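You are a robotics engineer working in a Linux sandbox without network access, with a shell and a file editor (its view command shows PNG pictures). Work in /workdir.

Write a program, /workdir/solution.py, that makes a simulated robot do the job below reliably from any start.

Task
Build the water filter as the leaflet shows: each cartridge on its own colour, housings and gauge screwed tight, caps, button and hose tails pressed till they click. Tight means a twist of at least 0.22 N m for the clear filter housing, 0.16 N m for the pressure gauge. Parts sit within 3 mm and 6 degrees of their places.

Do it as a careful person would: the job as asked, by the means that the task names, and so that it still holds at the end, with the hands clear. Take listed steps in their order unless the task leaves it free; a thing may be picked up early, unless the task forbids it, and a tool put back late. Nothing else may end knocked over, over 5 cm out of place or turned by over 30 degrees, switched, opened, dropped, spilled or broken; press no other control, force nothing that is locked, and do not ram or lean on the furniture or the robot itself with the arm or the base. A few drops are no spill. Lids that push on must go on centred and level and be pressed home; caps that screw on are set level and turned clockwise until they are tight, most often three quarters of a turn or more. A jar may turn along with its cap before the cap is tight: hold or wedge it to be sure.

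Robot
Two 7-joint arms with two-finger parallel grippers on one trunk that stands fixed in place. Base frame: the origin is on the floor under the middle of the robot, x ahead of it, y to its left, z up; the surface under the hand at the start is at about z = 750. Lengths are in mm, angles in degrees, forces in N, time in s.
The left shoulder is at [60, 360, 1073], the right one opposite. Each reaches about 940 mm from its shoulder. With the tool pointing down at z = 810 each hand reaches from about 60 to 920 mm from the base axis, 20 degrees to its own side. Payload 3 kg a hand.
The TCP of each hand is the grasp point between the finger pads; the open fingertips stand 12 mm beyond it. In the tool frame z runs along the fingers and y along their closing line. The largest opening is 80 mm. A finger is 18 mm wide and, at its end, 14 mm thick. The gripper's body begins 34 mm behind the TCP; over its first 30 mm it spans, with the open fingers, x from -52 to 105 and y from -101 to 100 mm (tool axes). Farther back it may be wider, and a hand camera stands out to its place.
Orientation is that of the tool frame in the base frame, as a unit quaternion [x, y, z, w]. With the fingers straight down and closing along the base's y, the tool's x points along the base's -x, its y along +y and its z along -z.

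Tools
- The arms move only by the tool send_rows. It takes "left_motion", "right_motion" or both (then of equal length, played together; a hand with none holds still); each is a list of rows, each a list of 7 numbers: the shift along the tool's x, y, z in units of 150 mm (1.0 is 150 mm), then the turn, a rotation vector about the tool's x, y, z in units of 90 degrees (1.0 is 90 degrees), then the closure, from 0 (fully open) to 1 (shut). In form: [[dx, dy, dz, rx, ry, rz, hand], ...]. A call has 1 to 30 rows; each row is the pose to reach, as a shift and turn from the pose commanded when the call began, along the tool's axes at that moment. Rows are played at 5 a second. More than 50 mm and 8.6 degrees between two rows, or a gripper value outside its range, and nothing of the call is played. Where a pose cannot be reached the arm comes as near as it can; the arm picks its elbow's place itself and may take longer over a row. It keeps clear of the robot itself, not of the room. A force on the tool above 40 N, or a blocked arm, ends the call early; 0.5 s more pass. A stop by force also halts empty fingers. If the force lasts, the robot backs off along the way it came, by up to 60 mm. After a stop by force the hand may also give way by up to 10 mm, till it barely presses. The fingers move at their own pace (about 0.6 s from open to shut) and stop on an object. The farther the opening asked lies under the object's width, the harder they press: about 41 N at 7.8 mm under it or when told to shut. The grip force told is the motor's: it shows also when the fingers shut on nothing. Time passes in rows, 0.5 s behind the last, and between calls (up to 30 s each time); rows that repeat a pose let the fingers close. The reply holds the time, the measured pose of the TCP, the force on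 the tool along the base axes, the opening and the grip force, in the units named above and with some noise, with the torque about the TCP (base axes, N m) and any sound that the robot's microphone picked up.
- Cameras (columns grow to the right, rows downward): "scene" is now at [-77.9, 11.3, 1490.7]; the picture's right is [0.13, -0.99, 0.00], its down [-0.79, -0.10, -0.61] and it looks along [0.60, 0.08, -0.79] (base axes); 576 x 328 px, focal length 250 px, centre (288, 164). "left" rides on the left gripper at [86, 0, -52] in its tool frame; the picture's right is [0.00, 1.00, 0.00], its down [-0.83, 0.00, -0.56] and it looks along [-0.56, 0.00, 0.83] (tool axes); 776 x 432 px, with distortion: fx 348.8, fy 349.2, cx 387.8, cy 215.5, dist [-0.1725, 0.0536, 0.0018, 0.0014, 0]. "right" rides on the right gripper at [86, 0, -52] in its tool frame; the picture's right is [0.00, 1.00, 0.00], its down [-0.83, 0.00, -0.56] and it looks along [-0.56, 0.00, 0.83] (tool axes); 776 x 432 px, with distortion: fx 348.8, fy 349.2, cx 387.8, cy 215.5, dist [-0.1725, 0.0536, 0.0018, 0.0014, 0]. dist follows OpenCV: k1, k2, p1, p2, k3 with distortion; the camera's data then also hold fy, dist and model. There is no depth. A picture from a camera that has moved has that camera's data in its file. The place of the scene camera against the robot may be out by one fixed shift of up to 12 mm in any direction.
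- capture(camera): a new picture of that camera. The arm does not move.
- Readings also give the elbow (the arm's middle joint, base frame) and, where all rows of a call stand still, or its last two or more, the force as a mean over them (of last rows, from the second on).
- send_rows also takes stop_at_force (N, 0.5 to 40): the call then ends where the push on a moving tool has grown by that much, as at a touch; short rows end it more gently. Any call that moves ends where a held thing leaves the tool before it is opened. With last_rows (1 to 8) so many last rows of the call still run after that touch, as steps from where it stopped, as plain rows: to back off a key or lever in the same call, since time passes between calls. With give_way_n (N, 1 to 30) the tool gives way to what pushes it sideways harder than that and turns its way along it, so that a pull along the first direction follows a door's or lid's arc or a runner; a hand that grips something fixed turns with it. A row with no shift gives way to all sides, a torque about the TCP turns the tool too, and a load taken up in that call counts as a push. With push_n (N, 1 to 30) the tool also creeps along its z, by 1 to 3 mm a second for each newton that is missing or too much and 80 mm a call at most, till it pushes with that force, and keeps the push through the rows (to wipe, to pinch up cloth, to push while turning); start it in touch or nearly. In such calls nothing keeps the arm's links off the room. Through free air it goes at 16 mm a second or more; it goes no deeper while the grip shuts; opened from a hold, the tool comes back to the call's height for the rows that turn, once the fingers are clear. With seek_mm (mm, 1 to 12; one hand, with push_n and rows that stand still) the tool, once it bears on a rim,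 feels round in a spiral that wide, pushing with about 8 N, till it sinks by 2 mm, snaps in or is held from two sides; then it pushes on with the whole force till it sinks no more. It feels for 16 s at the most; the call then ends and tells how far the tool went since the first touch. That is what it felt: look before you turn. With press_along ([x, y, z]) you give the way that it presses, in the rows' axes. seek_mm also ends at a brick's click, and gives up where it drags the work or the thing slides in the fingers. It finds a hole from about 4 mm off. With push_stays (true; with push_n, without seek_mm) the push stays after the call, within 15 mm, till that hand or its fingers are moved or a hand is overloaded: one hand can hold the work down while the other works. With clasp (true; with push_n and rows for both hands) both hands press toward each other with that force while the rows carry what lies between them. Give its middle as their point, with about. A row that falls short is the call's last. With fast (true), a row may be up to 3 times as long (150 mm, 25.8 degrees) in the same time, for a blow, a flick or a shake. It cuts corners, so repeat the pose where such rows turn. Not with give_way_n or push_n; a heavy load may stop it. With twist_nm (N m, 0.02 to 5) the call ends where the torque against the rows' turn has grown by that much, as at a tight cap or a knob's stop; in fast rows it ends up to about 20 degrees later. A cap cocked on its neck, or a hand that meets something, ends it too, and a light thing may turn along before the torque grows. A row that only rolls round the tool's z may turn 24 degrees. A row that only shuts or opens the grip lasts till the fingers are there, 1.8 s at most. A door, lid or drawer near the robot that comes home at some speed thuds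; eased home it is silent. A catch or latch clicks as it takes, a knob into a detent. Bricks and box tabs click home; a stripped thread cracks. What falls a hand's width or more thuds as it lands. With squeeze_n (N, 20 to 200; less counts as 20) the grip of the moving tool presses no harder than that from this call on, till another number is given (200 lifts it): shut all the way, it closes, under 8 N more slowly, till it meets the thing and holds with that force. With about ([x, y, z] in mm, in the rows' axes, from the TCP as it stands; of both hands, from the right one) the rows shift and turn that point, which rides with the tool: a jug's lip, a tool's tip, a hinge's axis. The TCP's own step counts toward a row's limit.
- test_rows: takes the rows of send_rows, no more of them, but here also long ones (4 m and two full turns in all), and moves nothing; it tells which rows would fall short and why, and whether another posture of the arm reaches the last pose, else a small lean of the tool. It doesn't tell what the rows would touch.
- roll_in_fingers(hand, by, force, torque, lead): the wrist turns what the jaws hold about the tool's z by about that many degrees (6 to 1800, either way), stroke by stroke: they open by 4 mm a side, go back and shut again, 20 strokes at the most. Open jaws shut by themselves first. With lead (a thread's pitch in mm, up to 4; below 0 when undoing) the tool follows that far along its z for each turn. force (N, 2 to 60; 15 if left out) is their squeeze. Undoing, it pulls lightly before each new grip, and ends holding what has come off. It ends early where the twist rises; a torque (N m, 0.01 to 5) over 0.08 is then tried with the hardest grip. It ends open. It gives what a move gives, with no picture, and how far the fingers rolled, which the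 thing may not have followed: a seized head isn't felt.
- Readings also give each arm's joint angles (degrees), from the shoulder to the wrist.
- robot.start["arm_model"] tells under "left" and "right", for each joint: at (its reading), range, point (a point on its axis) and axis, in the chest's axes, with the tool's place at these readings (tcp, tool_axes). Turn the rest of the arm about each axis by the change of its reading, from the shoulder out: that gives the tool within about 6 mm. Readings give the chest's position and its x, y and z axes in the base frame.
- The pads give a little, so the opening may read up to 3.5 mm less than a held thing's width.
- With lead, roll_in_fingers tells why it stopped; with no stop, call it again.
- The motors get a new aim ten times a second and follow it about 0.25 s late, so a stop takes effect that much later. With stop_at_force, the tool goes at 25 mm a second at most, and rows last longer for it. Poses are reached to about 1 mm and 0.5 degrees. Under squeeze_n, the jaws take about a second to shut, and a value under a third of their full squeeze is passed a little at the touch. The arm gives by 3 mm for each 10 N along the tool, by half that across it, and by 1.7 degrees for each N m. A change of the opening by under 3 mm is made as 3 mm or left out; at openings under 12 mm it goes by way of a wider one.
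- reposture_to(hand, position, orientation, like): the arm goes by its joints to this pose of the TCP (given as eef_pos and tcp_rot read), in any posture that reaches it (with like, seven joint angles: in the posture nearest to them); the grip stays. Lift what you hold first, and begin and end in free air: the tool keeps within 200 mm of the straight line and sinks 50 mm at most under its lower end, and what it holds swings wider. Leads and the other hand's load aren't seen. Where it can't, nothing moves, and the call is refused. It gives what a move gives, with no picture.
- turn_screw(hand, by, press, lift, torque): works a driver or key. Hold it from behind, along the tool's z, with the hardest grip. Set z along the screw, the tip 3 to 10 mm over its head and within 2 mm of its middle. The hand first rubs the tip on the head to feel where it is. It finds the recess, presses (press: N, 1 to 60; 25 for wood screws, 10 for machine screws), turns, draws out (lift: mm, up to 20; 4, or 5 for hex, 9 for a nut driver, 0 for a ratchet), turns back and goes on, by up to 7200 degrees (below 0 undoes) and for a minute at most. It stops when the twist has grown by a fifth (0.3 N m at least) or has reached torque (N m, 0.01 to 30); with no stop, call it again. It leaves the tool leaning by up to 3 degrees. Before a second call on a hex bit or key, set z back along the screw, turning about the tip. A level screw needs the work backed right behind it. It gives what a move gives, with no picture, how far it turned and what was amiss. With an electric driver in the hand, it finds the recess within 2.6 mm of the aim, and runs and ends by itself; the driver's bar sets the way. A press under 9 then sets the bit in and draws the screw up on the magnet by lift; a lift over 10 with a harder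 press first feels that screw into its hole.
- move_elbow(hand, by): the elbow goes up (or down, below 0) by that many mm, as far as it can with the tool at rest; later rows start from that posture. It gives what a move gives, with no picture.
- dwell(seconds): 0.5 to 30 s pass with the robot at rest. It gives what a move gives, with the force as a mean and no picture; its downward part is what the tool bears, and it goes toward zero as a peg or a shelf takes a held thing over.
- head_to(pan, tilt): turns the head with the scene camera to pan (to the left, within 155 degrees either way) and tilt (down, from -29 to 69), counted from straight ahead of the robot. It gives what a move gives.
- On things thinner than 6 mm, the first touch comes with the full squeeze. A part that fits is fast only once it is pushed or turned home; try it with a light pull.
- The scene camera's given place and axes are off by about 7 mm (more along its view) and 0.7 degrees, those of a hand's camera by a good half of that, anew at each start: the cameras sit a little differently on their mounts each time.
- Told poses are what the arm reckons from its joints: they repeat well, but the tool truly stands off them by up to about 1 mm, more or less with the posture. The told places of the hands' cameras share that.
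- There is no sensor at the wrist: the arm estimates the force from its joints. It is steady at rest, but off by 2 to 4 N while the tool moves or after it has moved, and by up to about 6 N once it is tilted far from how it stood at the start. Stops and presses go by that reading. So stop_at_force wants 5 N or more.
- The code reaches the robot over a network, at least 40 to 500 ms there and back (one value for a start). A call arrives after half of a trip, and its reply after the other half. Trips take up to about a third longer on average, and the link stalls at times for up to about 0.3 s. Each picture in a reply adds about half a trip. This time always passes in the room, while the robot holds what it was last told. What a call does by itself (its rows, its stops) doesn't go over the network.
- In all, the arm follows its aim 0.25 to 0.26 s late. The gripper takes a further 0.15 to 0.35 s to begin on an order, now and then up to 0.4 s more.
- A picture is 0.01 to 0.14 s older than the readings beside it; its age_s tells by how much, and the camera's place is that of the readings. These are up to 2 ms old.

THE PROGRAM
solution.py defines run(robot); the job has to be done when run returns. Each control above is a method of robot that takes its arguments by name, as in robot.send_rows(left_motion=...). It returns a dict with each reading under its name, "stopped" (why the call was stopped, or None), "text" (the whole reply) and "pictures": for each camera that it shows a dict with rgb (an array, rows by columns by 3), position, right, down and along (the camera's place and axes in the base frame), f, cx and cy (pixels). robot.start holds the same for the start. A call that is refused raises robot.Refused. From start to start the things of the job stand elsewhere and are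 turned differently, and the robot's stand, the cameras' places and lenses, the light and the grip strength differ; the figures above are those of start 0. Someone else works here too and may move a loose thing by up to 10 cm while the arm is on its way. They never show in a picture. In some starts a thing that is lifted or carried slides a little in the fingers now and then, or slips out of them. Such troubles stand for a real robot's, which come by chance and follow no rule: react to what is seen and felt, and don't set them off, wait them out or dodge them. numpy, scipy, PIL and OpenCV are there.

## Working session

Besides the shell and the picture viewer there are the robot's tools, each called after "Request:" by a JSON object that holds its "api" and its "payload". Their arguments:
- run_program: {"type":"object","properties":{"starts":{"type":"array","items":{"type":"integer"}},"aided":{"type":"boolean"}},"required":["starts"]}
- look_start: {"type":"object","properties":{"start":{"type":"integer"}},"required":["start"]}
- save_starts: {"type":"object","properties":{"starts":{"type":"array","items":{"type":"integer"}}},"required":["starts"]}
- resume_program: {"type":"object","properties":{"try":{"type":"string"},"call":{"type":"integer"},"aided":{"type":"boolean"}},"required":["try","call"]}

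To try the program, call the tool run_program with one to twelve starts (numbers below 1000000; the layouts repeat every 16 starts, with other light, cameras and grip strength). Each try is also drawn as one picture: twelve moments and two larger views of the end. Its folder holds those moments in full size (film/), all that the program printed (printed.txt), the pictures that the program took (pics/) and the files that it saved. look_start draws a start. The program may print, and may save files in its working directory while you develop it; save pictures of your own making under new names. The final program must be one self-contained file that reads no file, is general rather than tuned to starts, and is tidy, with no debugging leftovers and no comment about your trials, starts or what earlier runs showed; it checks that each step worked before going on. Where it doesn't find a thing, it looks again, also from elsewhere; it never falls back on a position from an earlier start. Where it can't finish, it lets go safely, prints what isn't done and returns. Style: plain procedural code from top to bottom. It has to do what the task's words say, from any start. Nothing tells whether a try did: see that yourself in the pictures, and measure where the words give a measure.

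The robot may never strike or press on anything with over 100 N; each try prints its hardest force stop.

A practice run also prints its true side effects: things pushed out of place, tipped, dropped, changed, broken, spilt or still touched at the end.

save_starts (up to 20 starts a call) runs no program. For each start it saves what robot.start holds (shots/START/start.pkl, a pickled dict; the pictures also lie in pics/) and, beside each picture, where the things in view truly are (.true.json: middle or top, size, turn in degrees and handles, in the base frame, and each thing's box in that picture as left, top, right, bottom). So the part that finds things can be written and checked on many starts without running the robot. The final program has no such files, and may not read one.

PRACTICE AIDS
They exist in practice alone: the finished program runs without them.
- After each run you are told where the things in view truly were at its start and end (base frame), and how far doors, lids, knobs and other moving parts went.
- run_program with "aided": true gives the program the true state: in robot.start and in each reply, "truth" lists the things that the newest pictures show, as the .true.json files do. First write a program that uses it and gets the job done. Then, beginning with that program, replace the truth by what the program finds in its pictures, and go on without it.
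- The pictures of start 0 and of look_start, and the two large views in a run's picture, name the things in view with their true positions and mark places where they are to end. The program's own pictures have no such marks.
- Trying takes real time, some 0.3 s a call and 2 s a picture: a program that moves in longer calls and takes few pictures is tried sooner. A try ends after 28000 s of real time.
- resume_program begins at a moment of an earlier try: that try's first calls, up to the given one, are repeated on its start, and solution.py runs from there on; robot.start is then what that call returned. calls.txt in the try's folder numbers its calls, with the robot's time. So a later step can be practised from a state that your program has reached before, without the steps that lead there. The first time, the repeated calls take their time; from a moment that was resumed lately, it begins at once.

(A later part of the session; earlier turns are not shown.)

```bash
cd /workdir && ls -la . src v runs | head -120 && cat mk.sh
```

```text
.:
total 132
drwxr-xr-x  9 agent agent  4096 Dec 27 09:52 .
drwxr-xr-x 22 root  root   4096 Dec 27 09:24 ..
drwxr-xr-x  2 agent agent  4096 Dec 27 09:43 __pycache__
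-rw-r--r--  1 agent agent  2099 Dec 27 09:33 dev0.py
-rw-r--r--  1 agent agent  1095 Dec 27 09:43 e1.py
-rw-r--r--  1 agent agent  1982 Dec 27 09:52 ld.py
-rwxr-xr-x  1 agent agent   194 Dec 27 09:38 mk.sh
-rw-r--r--  1 agent agent   689 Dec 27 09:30 mont.py
drwxr-xr-x  2 agent agent  4096 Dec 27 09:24 pics
drwxr-xr-x 21 agent agent  4096 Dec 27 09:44 runs
drwxr-xr-x 18 agent agent  4096 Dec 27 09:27 shots
-rw-r--r--  1 agent agent 13753 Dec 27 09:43 sol.py
-rw-r--r--  1 agent agent 14848 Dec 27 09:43 solution.py
drwxr-xr-x  2 agent agent  4096 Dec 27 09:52 src
drwxr-xr-x  3 agent agent  4096 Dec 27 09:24 start0
-rw-r--r--  1 agent agent   942 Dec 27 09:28 t1.py
-rw-r--r--  1 agent agent  1791 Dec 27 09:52 t10.py
-rw-r--r--  1 agent agent  2041 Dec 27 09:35 t2.py
-rw-r--r--  1 agent agent   979 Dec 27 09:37 t3.py
-rw-r--r--  1 agent agent  1844 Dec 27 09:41 t4.py
-rw-r--r--  1 agent agent   267 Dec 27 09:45 t5.py
-rw-r--r--  1 agent agent  3342 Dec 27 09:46 t6.py
-rw-r--r--  1 agent agent  1251 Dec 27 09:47 t7.py
-rw-r--r--  1 agent agent   886 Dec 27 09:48 t8.py
-rw-r--r--  1 agent agent  1905 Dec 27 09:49 t9.py
drwxr-xr-x  2 agent agent  4096 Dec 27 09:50 v

runs:
total 84
drwxr-xr-x 21 agent agent 4096 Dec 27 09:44 .
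drwxr-xr-x  9 agent agent 4096 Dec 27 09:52 ..
drwxr-xr-x  3 agent agent 4096 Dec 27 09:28 002_start1
drwxr-xr-x  4 agent agent 4096 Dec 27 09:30 003_start0
drwxr-xr-x  4 agent agent 4096 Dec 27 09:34 004_start16
drwxr-xr-x  4 agent agent 4096 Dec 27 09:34 004_start17
drwxr-xr-x  4 agent agent 4096 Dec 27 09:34 004_start18
drwxr-xr-x  4 agent agent 4096 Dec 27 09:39 005_start32
drwxr-xr-x  4 agent agent 4096 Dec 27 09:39 005_start33
drwxr-xr-x  4 agent agent 4096 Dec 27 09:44 006_start48
drwxr-xr-x  4 agent agent 4096 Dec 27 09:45 006_start49
drwxr-xr-x  4 agent agent 4096 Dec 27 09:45 006_start50
drwxr-xr-x  4 agent agent 4096 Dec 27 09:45 006_start51
drwxr-xr-x  4 agent agent 4096 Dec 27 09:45 006_start52
drwxr-xr-x  4 agent agent 4096 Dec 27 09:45 006_start53
drwxr-xr-x  4 agent agent 4096 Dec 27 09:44 006_start54
drwxr-xr-x  4 agent agent 4096 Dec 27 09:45 006_start55
drwxr-xr-x  4 agent agent 4096 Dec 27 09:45 006_start56
drwxr-xr-x  4 agent agent 4096 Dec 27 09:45 006_start57
drwxr-xr-x  4 agent agent 4096 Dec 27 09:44 006_start58
drwxr-xr-x  4 agent agent 4096 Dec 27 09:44 006_start59

src:
total 44
drwxr-xr-x 2 agent agent 4096 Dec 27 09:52 .
drwxr-xr-x 9 agent agent 4096 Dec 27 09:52 ..
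-rw-r--r-- 1 agent agent 1817 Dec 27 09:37 a_head.py
-rw-r--r-- 1 agent agent 3005 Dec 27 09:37 b_kin.py
-rw-r--r-- 1 agent agent 2907 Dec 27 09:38 c_move.py
-rw-r--r-- 1 agent agent 8985 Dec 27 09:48 d_cam.py
-rw-r--r-- 1 agent agent 1586 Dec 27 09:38 dev.py
-rw-r--r-- 1 agent agent 4706 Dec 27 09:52 e_model.py

v:
total 29380
drwxr-xr-x 2 agent agent     4096 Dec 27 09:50 .
drwxr-xr-x 9 agent agent     4096 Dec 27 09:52 ..
-rw-r--r-- 1 agent agent  1932156 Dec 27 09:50 a.png
-rw-r--r-- 1 agent agent  3453487 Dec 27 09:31 b.png
-rw-r--r-- 1 agent agent   177580 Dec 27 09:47 cal.pkl
-rw-r--r-- 1 agent agent 13083739 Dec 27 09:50 close0.pkl
-rw-r--r-- 1 agent agent    23309 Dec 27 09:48 fix_006_start48.pkl
-rw-r--r-- 1 agent agent    18389 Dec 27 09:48 fix_006_start49.pkl
-rw-r--r-- 1 agent agent    16493 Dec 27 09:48 fix_006_start50.pkl
-rw-r--r-- 1 agent agent    19037 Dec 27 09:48 fix_006_start51.pkl
-rw-r--r-- 1 agent agent    17309 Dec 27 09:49 fix_006_start52.pkl
-rw-r--r-- 1 agent agent    17573 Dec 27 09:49 fix_006_start53.pkl
-rw-r--r-- 1 agent agent    19301 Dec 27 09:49 fix_006_start54.pkl
-rw-r--r-- 1 agent agent    21845 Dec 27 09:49 fix_006_start55.pkl
-rw-r--r-- 1 agent agent    22109 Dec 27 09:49 fix_006_start56.pkl
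-rw-r--r-- 1 agent agent    16181 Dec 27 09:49 fix_006_start57.pkl
-rw-r--r-- 1 agent agent    18917 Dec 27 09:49 fix_006_start58.pkl
-rw-r--r-- 1 agent agent    27125 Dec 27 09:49 fix_006_start59.pkl
-rw-r--r-- 1 agent agent  2765874 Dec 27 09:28 scene0.png
-rw-r--r-- 1 agent agent  2747765 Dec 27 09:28 scene1.png
-rw-r--r-- 1 agent agent  2834676 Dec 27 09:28 scene2.png
-rw-r--r-- 1 agent agent  2782768 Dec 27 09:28 scene3.png
-rw-r--r-- 1 agent agent    15452 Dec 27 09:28 truth.txt
#!/bin/bash
# mk.sh exp.py : solution.py = sources + dev helpers + experiment
cd /workdir; cat src/[a-y]_*.py src/dev.py > sol.py; cat sol.py $1 > solution.py; python3 -m py_compile solution.py
```

```bash
cd /workdir && cat src/a_head.py src/b_kin.py src/c_move.py
```

```text
import cv2
import numpy as np
from scipy.optimize import least_squares
from scipy.spatial.transform import Rotation

HANDS = ("left", "right")
OTHER = {"left": "right", "right": "left"}
SIDE = {"left": 1.0, "right": -1.0}
UP = np.array([0.0, 0.0, 1.0])
DOWN = np.diag([-1.0, 1.0, -1.0])           # fingers down, camera towards the robot

S = {}                                      # the robot, its last readings and all that is known of the bench


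class Trouble(Exception):
    """A step did not go as planned."""


# ---------------------------------------------------------------- geometry

def unit(v):
    v = np.asarray(v, float)
    return v / np.maximum(np.linalg.norm(v, axis=-1, keepdims=True), 1e-9)


def turn(axis, degrees):
    return Rotation.from_rotvec(unit(axis) * np.radians(degrees)).as_matrix()


def rotvec(matrix):
    return Rotation.from_matrix(matrix).as_rotvec(degrees=True)


def from_rotvec(degrees):
    return Rotation.from_rotvec(np.array(degrees, float), degrees=True).as_matrix()


def angle_between(a, b):
    return float(np.degrees(np.arccos(np.clip(unit(a) @ unit(b), -1, 1))))


def heading(degrees):
    a = np.radians(degrees)
    return np.stack([np.cos(a), np.sin(a), np.zeros_like(a)], -1)


def frame(z, x):
    """The axes with this z, and with x as near to the given one as can be."""
    z = unit(z)
    y = unit(np.cross(z, x))
    return np.stack([np.cross(y, z), y, z], -1)


def tool_down(yaw, lean=0.0):
    """The tool pointing down, turned by yaw; lean tips the camera's view towards straight down."""
    return turn(UP, yaw) @ turn([0, 1, 0], lean) @ DOWN


def swing(a, b):
    """The shortest turn that takes direction a to direction b."""
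    axis = np.cross(a, b)
    return turn(axis, angle_between(a, b)) if np.linalg.norm(axis) > 1e-7 else np.eye(3)


# ---------------------------------------------------------------- arm kinematics

def forward(hand, q):
    """For joint angles (n, 7): the TCPs, the tool axes, and a point on each joint and its axis."""
    model = S["arms"][hand]
    q = np.radians(np.atleast_2d(q) - model["at"])
    rot, shift = np.tile(np.eye(3), (len(q), 1, 1)), np.tile(S["chest"], (len(q), 1))
    points, axes = [], []
    for j in range(7):
        point, axis = model["point"][j], unit(model["axis"][j])
        points.append(rot @ point + shift)
        axes.append(rot @ axis)
        k = np.cross(np.eye(3), axis)
        rot = rot @ (np.eye(3) + np.sin(q[:, j, None, None]) * k + (1 - np.cos(q[:, j, None, None])) * (k @ k))
        shift = points[-1] - rot @ point
    return rot @ model["tcp"] + shift, rot @ model["tool_axes"].T, np.stack(points, 1), np.stack(axes, 1)


def inverse(hand, p, rot, q, relax=True, rounds=45):
    """Joint angles for the poses (n), starting at q, and how far each posture keeps from the joints' ends."""
    low, high = S["arms"][hand]["range"].T
    p, rot = np.reshape(p, (-1, 3)), np.reshape(rot, (-1, 3, 3))
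    q = np.array(np.broadcast_to(q, (len(p), 7)), float)
    for step in range(rounds + 1):
        tcp, tool, points, axes = forward(hand, q)
        miss = np.hstack([(p - tcp) / 300, Rotation.from_matrix(rot @ tool.transpose(0, 2, 1)).as_rotvec()])
        if step == rounds:
            break
        jac = np.concatenate([np.cross(axes, tcp[:, None] - points) / 300, axes], 2)
        solver = jac @ np.linalg.inv(jac.transpose(0, 2, 1) @ jac + 4e-4 * np.eye(6))
        drift = np.zeros_like(q)
        if relax and step < rounds - 6:
            drift = 0.25 * (np.exp((low - q) / 18) - np.exp((q - high) / 18))
            drift[:, 2] -= 0.12 * np.radians(q[:, 2])
        miss = miss - np.einsum("nji,nj->ni", jac, drift)
        change = np.degrees(drift + np.einsum("nji,ni->nj", solver, miss))
        change /= np.maximum(1, np.abs(change).max(1, keepdims=True) / 15)
        q = np.clip(q + change, low + 1, high - 1)
    room = np.minimum(q - low, high - q)
    room[:, 3] = np.minimum(room[:, 3], q[:, 3] - 32)
    return q, np.where(np.linalg.norm(miss, axis=1) < 0.004, room.min(1), -1.0)


def postures(hand, p, rot):
    """The easiest elbow-up posture for each pose, and its room from the joints' ends (below 0: out of reach)."""
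    p, rot = np.reshape(p, (-1, 3)), np.reshape(rot, (-1, 3, 3))
    low, high = S["arms"][hand]["range"][6]
    bearing = np.degrees(np.arctan2(p[:, 1] - 360 * SIDE[hand], p[:, 0] - 60))
    seed = np.tile([0.0, 5, 0, 120, 0, 60, 0], (len(p), 1))
    seed[:, 0] = -SIDE[hand] * bearing
    _, tool, _, _ = forward(hand, seed)
    rest = Rotation.from_matrix(tool.transpose(0, 2, 1) @ rot).as_quat()
    roll = SIDE[hand] * -np.degrees(2 * np.arctan2(rest[:, 2], rest[:, 3]))
    seed[:, 6] = np.clip((roll - (low + high) / 2 + 180) % 360 - 180 + (low + high) / 2, low + 5, high - 5)
    return inverse(hand, p, rot, seed)


# ---------------------------------------------------------------- moving

def call(name, **arguments):
    try:
        reply = getattr(S["robot"], name)(**arguments)
    except S["robot"].Refused as refusal:
        raise Trouble(f"{name} was refused: {refusal}")
    if "left_eef_pos" in reply:
        S["reading"] = reply
    trace_call(name, arguments, reply)  #DEV
    return reply


def reading(hand, what):
    return np.array(S["reading"][f"{hand}_{what}"], float)


def tool_pose(hand):
    return reading(hand, "eef_pos"), Rotation.from_quat(reading(hand, "tcp_rot")).as_matrix()


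def aimed_pose(hand):
    """The pose that rows count from: the last one asked for if the arm got there, else where it stands."""
    p, rot = tool_pose(hand)
    aim = S["aim"].get(hand)
    if aim is not None and np.linalg.norm(aim[0] - p) < 2.5 and np.linalg.norm(rotvec(aim[1] @ rot.T)) < 1.2:
        return aim
    return p, rot


def send(hand, poses, **options):
    """Play these poses (base frame) as rows."""
    p0, rot0 = aimed_pose(hand)
    closure = float(np.clip(1 - S["gap"][hand] / 80, 0, 1))
    rows = [[*map(float, rot0.T @ (p - p0) / 150), *map(float, rotvec(rot0.T @ rot) / 90), closure] for p, rot in poses]
    reply = call("send_rows", **{hand + "_motion": rows}, **options)
    S["aim"][hand] = None if reply["stopped"] or "push_n" in options else poses[-1]
    return reply


def line(start, end, step=40.0):
    """Poses along the straight way from start to end."""
    (p0, rot0), (p1, rot1) = start, end
    w = rotvec(rot1 @ rot0.T)
    n = int(max(np.linalg.norm(p1 - p0) / step, np.linalg.norm(w) / 8)) + 1
    return [(p0 + (p1 - p0) * i / n, from_rotvec(w * i / n) @ rot0) for i in range(1, n + 1)]


def move(hand, p, rot=None, step=40.0, settle=0, **options):
    """Go straight to a pose."""
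    start = aimed_pose(hand)
    poses = line(start, (np.array(p, float), start[1] if rot is None else rot), step)
    poses += poses[-1:] * settle
    for i in range(0, len(poses), 30):
        reply = send(hand, poses[i:i + 30], **options)
        if reply["stopped"]:
            break
    return reply


def grip(hand, gap, squeeze=200):
    S["gap"][hand] = gap
    send(hand, [aimed_pose(hand)], squeeze_n=squeeze)
    return float(reading(hand, "opening"))


def go_joints(hand, p, rot, q):
    reply = call("reposture_to", hand=hand, position=[float(v) for v in p],
                 orientation=[float(v) for v in Rotation.from_matrix(rot).as_quat()], like=[float(v) for v in q])
    S["aim"][hand] = None if reply["stopped"] else (np.array(p, float), rot)
    return reply


def begin(robot):
    start = robot.start
    S.update(robot=robot, reading=start, aim={}, gap={hand: 80.0 for hand in HANDS},
             chest=np.array(start["chest position"], float),
             arms={hand: {k: np.array(v) for k, v in start["arm_model"][hand].items()} for hand in HANDS})
```

```bash
cd /workdir && cat src/d_cam.py src/e_model.py src/dev.py ld.py e1.py
```

```text
# ---------------------------------------------------------------- cameras

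def make_view(picture, hand=None):
    """A picture with its camera. For a hand camera the tool's pose at the moment of the picture is kept."""
    view = dict(hand=hand, rgb=picture["rgb"], told=np.array(picture["position"], float),
                told_axes=Rotation.from_matrix(np.array([picture[k] for k in ("right", "down", "along")]).T).as_matrix(),
                focal=np.array([picture["f"], picture.get("fy", picture["f"])]),
                centre=np.array([picture["cx"], picture["cy"]]) - 0.5,
                dist=np.array(picture.get("dist", np.zeros(5)), float))
    if hand:
        place, axes = S["mount"][hand]
        view["tool_axes"] = view["told_axes"] @ axes.T
        view["tcp"] = view["told"] - view["tool_axes"] @ place
        view["gap"] = float(reading(hand, "opening"))
    return correct(view, S["fix"].get(hand, np.zeros(6)))


def correct(view, fix):
    """Shift (mm) and turn (degrees) the camera from its told place, in its own axes."""
    view["eye"] = view["told"] + view["told_axes"] @ fix[:3]
    view["axes"] = view["told_axes"] @ from_rotvec(fix[3:])
    return view


def project(view, points):
    """Pixels of points (..., 3); what is behind the camera or far aside gets a place outside the picture."""
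    c = (points - view["eye"]) @ view["axes"]
    z = np.maximum(c[..., 2], 1e-3)
    x, y = np.clip(c[..., 0] / z, -3, 3), np.clip(c[..., 1] / z, -3, 3)
    k1, k2, p1, p2, _ = view["dist"]
    r2 = x * x + y * y
    bend = 1 + k1 * r2 + k2 * r2 * r2
    return np.stack([x * bend + 2 * p1 * x * y + p2 * (r2 + 2 * x * x),
                     y * bend + p1 * (r2 + 2 * y * y) + 2 * p2 * x * y], -1) * view["focal"] + view["centre"]


def camera_rays(view, pixels):
    k = np.array([[view["focal"][0], 0, view["centre"][0]], [0, view["focal"][1], view["centre"][1]], [0, 0, 1]])
    flat = cv2.undistortPointsIter(np.array(pixels, float).reshape(-1, 1, 2), k, view["dist"], None, None,
                                   (cv2.TERM_CRITERIA_COUNT, 25, 0))[:, 0]
    return unit(np.hstack([flat, np.ones((len(flat), 1))]))


def rays(view, pixels):
    return camera_rays(view, pixels) @ view["axes"].T


def on_level(view, pixels, z):
    """Where the pixels' rays meet the level z."""
    d = rays(view, pixels)
    return view["eye"] + d * ((z - view["eye"][2]) / np.minimum(d[:, 2], -1e-3))[:, None]


def meet(eye_a, ray_a, eye_b, ray_b):
    """For pairs of rays: their miss as an angle, and the point where they come closest."""
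    normal, span = np.cross(ray_a, ray_b), eye_b - eye_a
    size = np.maximum((normal * normal).sum(-1), 1e-9)
    far_a, far_b = (np.cross(span, ray_b) * normal).sum(-1) / size, (np.cross(span, ray_a) * normal).sum(-1) / size
    miss = (span * normal).sum(-1) / np.sqrt(size) / np.maximum(np.hypot(far_a, far_b), 50)
    return miss, (eye_a + ray_a * far_a[:, None] + eye_b + ray_b * far_b[:, None]) / 2


def matched_rays(views):
    """Features seen in two pictures: the numbers of the pictures and the rays in the cameras' axes."""
    sift, found = cv2.SIFT_create(1500, contrastThreshold=0.012, enable_precise_upscale=True), []
    for view in views:
        keys, looks = sift.detectAndCompute(cv2.cvtColor(view["rgb"], cv2.COLOR_RGB2GRAY), None)
        keep = [i for i, key in enumerate(keys) if key.size < 14]
        found.append((camera_rays(view, [keys[i].pt for i in keep]), looks[keep]))
    pairs = []
    for i, a in enumerate(views):
        for j, b in enumerate(views[:i]):
            if np.linalg.norm(a["eye"] - b["eye"]) < 40:
                continue
            best = cv2.BFMatcher().knnMatch(found[i][1], found[j][1], k=2)
            good = np.array([(m.queryIdx, m.trainIdx) for m, n in best if m.distance < 0.75 * n.distance], int).reshape(-1, 2)
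            ray_a, ray_b = found[i][0][good[:, 0]], found[j][0][good[:, 1]]
            miss, points = meet(a["eye"], ray_a @ a["axes"].T, b["eye"], ray_b @ b["axes"].T)
            keep = (np.abs(miss) < 0.035) & (points[:, 2] > 700) & (points[:, 2] < np.minimum(a["eye"], b["eye"])[2] - 90)
            keep &= ((ray_a @ a["axes"].T) * (ray_b @ b["axes"].T)).sum(1) < 0.99
            pairs += [(i, j, *ra, *rb) for ra, rb in zip(ray_a[keep], ray_b[keep])]
    pairs = np.array(pairs).reshape(-1, 8)
    return pairs[:, 0].astype(int), pairs[:, 1].astype(int), pairs[:, 2:5], pairs[:, 5:]


def sample(image, pixels):
    pixels = np.asarray(pixels, np.float32)
    flat = pixels.reshape(-1, 2)
    flat = np.pad(flat, ((0, -len(flat) % 512 or 512 * (len(flat) == 0)), (0, 0))).reshape(-1, 512, 2)
    values = cv2.remap(image, flat, None, cv2.INTER_LINEAR, borderMode=cv2.BORDER_REPLICATE)
    return values.reshape((-1,) + image.shape[2:])[:pixels.size // 2].reshape(pixels.shape[:-1] + image.shape[2:])


def edge_pixels(view, edges):
    """Pixels and outward normals of edge points, each given as (point, step along the edge, step outward)."""
    px = project(view, edges)
    normal = unit(px[:, 1] - px[:, 0])[:, ::-1] * [1, -1]
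    return px[:, 0], normal * np.sign(((px[:, 2] - px[:, 0]) * normal).sum(1))[:, None]


def pad_edges(view):
    """The four edges of each black finger pad that the hand's own camera sees well."""
    along, edges = np.linspace(0, 1, 8)[:, None], []
    for side in (-1, 1):
        for a, b, out in (((8.34, 9.41, -3.6), (8.34, 9.41, 7.9), (0, 1, 0)), ((6.3, 8.06, -5.56), (-6.3, 8.06, -5.56), (0, 1, 0)),
                          ((8.34, 2.5, 9.94), (8.34, 7.9, 9.94), (0, 0, 1)), ((-8.34, 1.5, -5.56), (-8.34, 6.6, -5.56), (-1, 0, 0))):
            p = np.array(a) * (1 - along) + np.array(b) * along + [0, view["gap"] / 2, 0]
            edges.append(np.stack([p, p + 0.02 * (np.array(b) - a), p + 0.3 * np.array(out)], 1) * [1, side, 1])
    return edge_pixels(view, view["tcp"] + np.concatenate(edges) @ view["tool_axes"].T)


def find_pads(views):
    """Where the pads' edges are in the mean of one hand's pictures, in which all but the fingers is blurred."""
    grey = cv2.GaussianBlur(np.mean([view["rgb"].mean(2) for view in views], 0).astype(np.float32) + 1, (0, 0), 1)
    shifts = np.stack(np.meshgrid(np.arange(-45, 46.0), np.arange(-45, 46.0)), -1).reshape(-1, 1, 2)
    steps, found = np.arange(-7, 7.01, 0.25), []
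    for px, normal in zip(*(np.split(a, 2) for a in pad_edges(views[0]))):
        bright = lambda out: np.log(sample(grey, px + shifts + out * normal))
        px = px + shifts[(np.minimum(bright(2.5) - bright(-2.5), 0.7) - 0.5 * bright(-4)).mean(1).argmax()]
        profile = sample(grey, px[:, None] + normal[:, None] * steps[:, None])
        found.append(px + normal * peak_centre(profile[:, 4:] - profile[:, :-4], steps[2:-2])[:, None])
    return np.concatenate(found)


def peak_centre(strength, steps, best=None):
    """For each row, the middle of its highest (or the given) peak."""
    best = strength.argmax(1) if best is None else best
    weight = np.maximum(strength - 0.6 * strength[np.arange(len(best)), best, None], 0) + 1e-9
    weight = weight * (np.abs(steps - steps[best, None]) < 2.1)
    return (weight * steps).sum(1) / weight.sum(1)


def calibrate(views):
    """Find how the hand cameras really sit, from features seen in several pictures and from the finger pads."""
    i, j, ray_a, ray_b = matched_rays(views)
    told, axes = np.array([v["told"] for v in views]), np.array([v["told_axes"] for v in views])
    hand_of = np.array([HANDS.index(v["hand"]) for v in views])
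    own = [[v for v in views if v["hand"] == hand] for hand in HANDS]
    pads = [find_pads(group) for group in own]

    def misses(x):
        fixes = x[:12].reshape(2, 6)[hand_of] + x[12:].reshape(-1, 6)
        eyes, turned = told + np.einsum("nij,nj->ni", axes, fixes[:, :3]), axes @ from_rotvec(fixes[:, 3:])
        miss, points = meet(eyes[i], np.einsum("nij,nj->ni", turned[i], ray_a), eyes[j], np.einsum("nij,nj->ni", turned[j], ray_b))
        rows = [350 * miss]
        for group, found, fix in zip(own, pads, x[:12].reshape(2, 6)):
            px, normal = pad_edges(correct(group[0], fix))
            rows.append(((found - px) * normal).sum(1))
        return np.concatenate(rows), points

    spread = np.r_[np.tile([3, 3, 4, 0.3, 0.3, 0.3], 2), np.tile([0.3, 0.3, 0.3, 0.03, 0.03, 0.03], len(views))]
    x = np.zeros(len(spread))
    for n, scale in enumerate((15, 10, 6, 4, 3, 2, 1.5, 1, 0.7, 0.7, 0.7, 0.7)):
        miss, points = misses(x)
        if n % 4 == 0:
            jac = np.stack([(misses(x + 0.05 * e)[0] - miss) / 0.05 for e in np.eye(len(x))], 1)
        weight = 1 / (scale ** 2 + miss ** 2)
        x -= np.linalg.solve(jac.T @ (jac * weight[:, None]) + np.diag(spread ** -2), jac.T @ (weight * miss) + x / spread ** 2)
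    for group, hand, fix in zip(own, HANDS, x[:12].reshape(2, 6)):
        S["fix"][hand] = fix
        for view in group:
            correct(view, fix)
    return points[np.abs(miss[:len(i)]) < 0.7]


# ---------------------------------------------------------------- the things' shapes

TABLE_Z, MAT_Z = 750.0, 757.0
SLAB = 30.0                                 # height of the base's top face over its foot
# Round parts, from the socket up, as tubes: colour, inner radius, outer radius, from, to.
SHAPES = {
    "button": [("yellow", 0, 10, 0, 17)],
    "tail": [("brass", 0, 9, 0, 17), ("brass", 0, 5.3, 17, 36)],
    "gauge": [("steel", 0, 19, 12, 28.8), ("white", 0, 17.3, 28.8, 29), ("brass", 0, 10.5, 0, 12)],
    "ring": [("red", 23, 28, 0, 5)],
    "cap": [("green", 0, 13, 0, 14)],
    "housing": [("white", 0, 18.5, 136, 152), ("white", 22.5, 27, 0, 12), ("clear", 0, 25.3, 12, 136)],
}
COLOURS = ("white", "black", "orange")
for colour in COLOURS:
    SHAPES[colour] = [(colour, 0, 16, 3, 97), ("steel", 0, 5, 97, 106), ("steel", 0, 16.3, 0, 3)]
# Places on the base, in its own axes.
BOSSES = {"white": (-84.0, 20.0), "black": (0.0, 20.0), "orange": (84.0, 20.0)}
PEGS = {"in": (-105.0, -42.0), "gauge": (-42.0, -42.0), "button": (42.0, -42.0), "out": (105.0, -42.0)}
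BOSS_TOP, SPIGOT_TOP, PEG_TOP = 44.0, 66.0, 40.0


def new_thing(kind, p, rot):
    return dict(kind=kind, p=np.array(p, float), rot=np.array(rot, float), state="loose")


def height_of(kind):
    return max(piece[4] for piece in SHAPES[kind])


def middle(thing):
    return thing["p"] + thing["rot"][:, 2] * height_of(thing["kind"]) / 2


def own_tubes(kind):
    """Colour, x, y, inner radius, outer radius, from, to."""
    if kind != "base":
        return [(c, 0, 0, *sizes) for c, *sizes in SHAPES[kind]]
    tubes = [("blue", x, y, 0, 19, 1, SLAB - 1) for x in (-115.5, 115.5) for y in (-46.5, 46.5)]
    for colour, (x, y) in BOSSES.items():
        tubes += [("white", x, y, 0, 21.5, SLAB, BOSS_TOP - 0.2), (colour, x, y, 0, 18, BOSS_TOP - 0.2, BOSS_TOP),
                  (colour, x, y, 0, 5.7, BOSS_TOP, SPIGOT_TOP)]
    return tubes + [({"gauge": "brass", "button": "white"}.get(name, "chrome"), x, y, 0, 3.7, SLAB, PEG_TOP)
                    for name, (x, y) in PEGS.items()]


def finger_boxes(gap):
    """Lower and upper corners in the tool's axes."""
    half = gap / 2
    boxes = [((-9, half, -6), (9, half + 14.5, 12)), ((-10, half + 8, -14), (10, half + 21, -5)),
             ((-11, half + 11, -34), (11, half + 27, -14))]
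    return boxes + [((a[0], -b[1], a[2]), (b[0], -a[1], b[2])) for a, b in boxes]


def solids(things, view):
    """All opaque tubes and boxes of these things and of the camera's own fingers."""
    tubes, boxes = [], []
    for thing in things:
        p, rot = thing["p"], thing["rot"]
        tubes += [(id(thing), c, p + rot @ (x, y, z0), rot[:, 2], inner, outer, z1 - z0)
                  for c, x, y, inner, outer, z0, z1 in own_tubes(thing["kind"]) if c != "clear"]
        if thing["kind"] == "base":
            boxes += [(id(thing), "blue", p, rot, (-x, -y, 1), (x, y, SLAB - 1)) for x, y in ((134.5, 46.5), (115.5, 65.5))]
    if view["hand"]:
        boxes += [(0, "finger", view["tcp"], view["tool_axes"], np.subtract(a, 0.7), np.add(b, 0.7))
                  for a, b in finger_boxes(view["gap"])]
    return tubes, boxes


def cast(eye, targets, tubes, boxes):
    """For rays from the eye through the targets: the number of the first solid met (-1: none) and how far it is."""
    d, far = unit(targets - eye), [np.full((len(targets), 1), 1e6)]
    with np.errstate(invalid="ignore", divide="ignore"):
        if tubes:
            foot, axis, inner, outer, length = (np.array(column) for column in list(zip(*tubes))[2:])
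            o = eye - foot
            oz, dz = (o * axis).sum(1), d @ axis.T
            a, b, c = 1 - dz * dz + 1e-12, d @ o.T - oz * dz, (o * o).sum(1) - oz * oz
            root, hole = np.sqrt(b * b - a * (c - outer ** 2)), np.sqrt(b * b - a * (c - inner ** 2))
            enter = np.maximum((-b - root) / a, np.minimum(-oz / dz, (length - oz) / dz))
            leave = np.minimum((-b + root) / a, np.maximum(-oz / dz, (length - oz) / dz))
            enter = np.where((enter > (-b - hole) / a) & (enter < (-b + hole) / a), (-b + hole) / a, enter)
            far.append(np.where((enter < leave) & (enter > 0), enter, np.inf))
        for _, _, p, rot, low, high in boxes:
            o, e = (eye - p) @ rot, d @ rot
            enter, leave = np.minimum((low - o) / e, (high - o) / e).max(1), np.maximum((low - o) / e, (high - o) / e).min(1)
            far.append(np.where((enter < leave) & (enter > 0), enter, np.inf)[:, None])
    far = np.hstack(far)
    return far.argmin(1) - 1, far.min(1)


def in_picture(view, px, border=4):
    return ((px > border) & (px < np.array(view["rgb"].shape[1::-1]) - 1 - border)).all(-1)


# ---- development helpers (not in the final file)
import time, pickle, os
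DEV = dict(n=0, log=None, pics=[], t0=time.time())
def say(*a):
    if DEV["log"] is None: DEV["log"] = open("log.txt", "w")
    print(*[np.round(x, 2).tolist() if isinstance(x, np.ndarray) else round(x, 2) if isinstance(x, float) else x for x in a], file=DEV["log"], flush=True)
def trace_call(name, arguments, r):
    DEV["n"] += 1
    if name == "capture":
        h = arguments["camera"]
        DEV["pics"].append(dict(n=DEV["n"], cam=h, pic=r["pictures"][h], truth=r.get("truth"), gap=S["gap"].get(h), r={k: v for k, v in S["reading"].items() if k not in ("pictures", "text", "truth", "arm_model")}))
        say(f"#{DEV['n']} capture {h}"); return
    extra = [l for l in r["text"].split("\n") if not l.startswith(("left_", "right_", "clock", "chest", "head", "right joints", "left joints"))]
    hs = [h for h in HANDS if arguments.get("hand") == h or h + "_motion" in arguments]
    opt = {k: v for k, v in arguments.items() if k not in ("left_motion", "right_motion", "hand", "position", "orientation", "like")}
    s = f"#{DEV['n']} {name[:6]} t={r.get('clock')} rt={time.time()-DEV['t0']:.0f} {opt or ''}"
    for h in hs:
        if h + "_eef_pos" in r: s += f" {h[0].upper()} {r[h+'_eef_pos']} F{r[h+'_force']} o{r[h+'_opening']}/{r[h+'_grasp_force']} q7={r[h+'_joint angles'][6]}"
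    say(s, "STOP " + r["stopped"] if r["stopped"] else "", *extra)
def save_pics():
    pickle.dump(dict(pics=DEV["pics"], start={k: v for k, v in S["robot"].start.items() if k != "text"}), open("pics.pkl", "wb"))
import pickle,time,sys,glob
exec(''.join(open(f).read() for f in sorted(glob.glob('/workdir/src/[a-y]_*.py'))))
np.set_printoptions(precision=2,suppress=True,linewidth=170)
def say(*a): print(*[round(x,2) if isinstance(x,float) else x for x in a])
MOUNT=(np.array([86.4,0,-52.1]),np.array([[0,1,0],[-.827,0,-.5622],[-.5622,0,.827]]).T)
def load(run):
    d=pickle.load(open(glob.glob(f'/workdir/runs/{run}')[-1]+'/pics.pkl','rb'))
    st=d['start']
    S.clear()
    S.update(reading=st,aim={},gap={h:80. for h in HANDS},chest=np.array(st['chest position']),arms={h:{k:np.array(v) for k,v in st['arm_model'][h].items()} for h in HANDS},fix={},mount={h:MOUNT for h in HANDS})
    V=[];T={}
    for e in d['pics']:
        S['reading']=e['r']
        v=make_view(e['pic'],e['cam'] if e['cam']!='scene' else None);v['n']=e['n'];v['r']=e['r'];V.append(v)
        for t in e['truth'] or []: T[(t['name'],tuple(t['centre']))]=t
    return V,list(T.values()),d
import os
def loadc(run):
    V,T,d=load(run);f='/workdir/v/fix_'+run.replace('*','')+'.pkl'
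    if os.path.exists(f): S['fix'],S['pts']=pickle.load(open(f,'rb'))
    else:
        S['pts']=calibrate([v for v in V if v['hand'] and v['gap']>70][:10]);pickle.dump((S['fix'],S['pts']),open(f,'wb'))
    for v in V:
        if v['hand']: correct(v,S['fix'][v['hand']])
    return V,T,d
KN={'blue':'base','red':'ring','white':'white','black':'black','orange':'orange','brass':'tail','yellow':'button','pressure':'gauge','green':'cap','clear':'housing'}
def truth_things(T):
    out=[]
    for t in T:
        k=KN.get(t['name'].split()[0])
        if k is None or not any(w in t['name'] for w in('filter','seal','cartr','tail','button','gauge','end cap')) or 'board' in t['name']: continue
        h=66 if k=='base' else height_of(k)
        th=new_thing(k,np.array(t['centre'])-[0,0,h/2],turn(UP,t['yaw']+(90 if k=='base' else 0)-0));th['t']=t
        if k=='base': th['rot']=turn(UP,t['yaw'])
        out.append(th)
    return out
CAM=np.array([86.4,0,-52.1]); AL=np.array([-.5622,0,.827])
def goto(h,p,R):
    q,m=postures(h,p,R)
    if m[0]<2: say('unreach',h,p,m[0]); return False
    try: go_joints(h,p,R,q[0])
    except Trouble as e: say(e); return False
    return True
def look(h,t,yaw,lean,d):
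    R=tool_down(yaw,lean); p=np.array(t)-R@(CAM+AL*d)
    if goto(h,p,R): call('capture',camera=h)
def run(robot):
    begin(robot)
    T=robot.start['truth']
    b=np.array([t for t in T if 'base' in t['name']][0]['centre']); m=np.array([b[0]-40,50,757])
    for h in HANDS: goto(h,[300,520*SIDE[h],1120],DOWN)
    call('capture',camera='scene')
    for h in HANDS:
        s=SIDE[h]
        look(h,m+[0,s*380,0],0,24,390)
        look(h,m+[-20,s*230,0],80*s,12,380)
        look(h,m+[30,s*110,0],-20*s,20,360)
        look(h,m+[0,s*60,0],-60*s,0,400)
        look(h,m+[20,s*280,0],-100*s,24,370)
        grip(h,30); call('capture',camera=h); grip(h,80)
        goto(h,[300,520*s,1120],DOWN)
    save_pics()
    call('head_to',pan=150,tilt=-20)
    for h in HANDS: goto(h,[250,620*SIDE[h],1200],tool_down(90*SIDE[h],-40))
```

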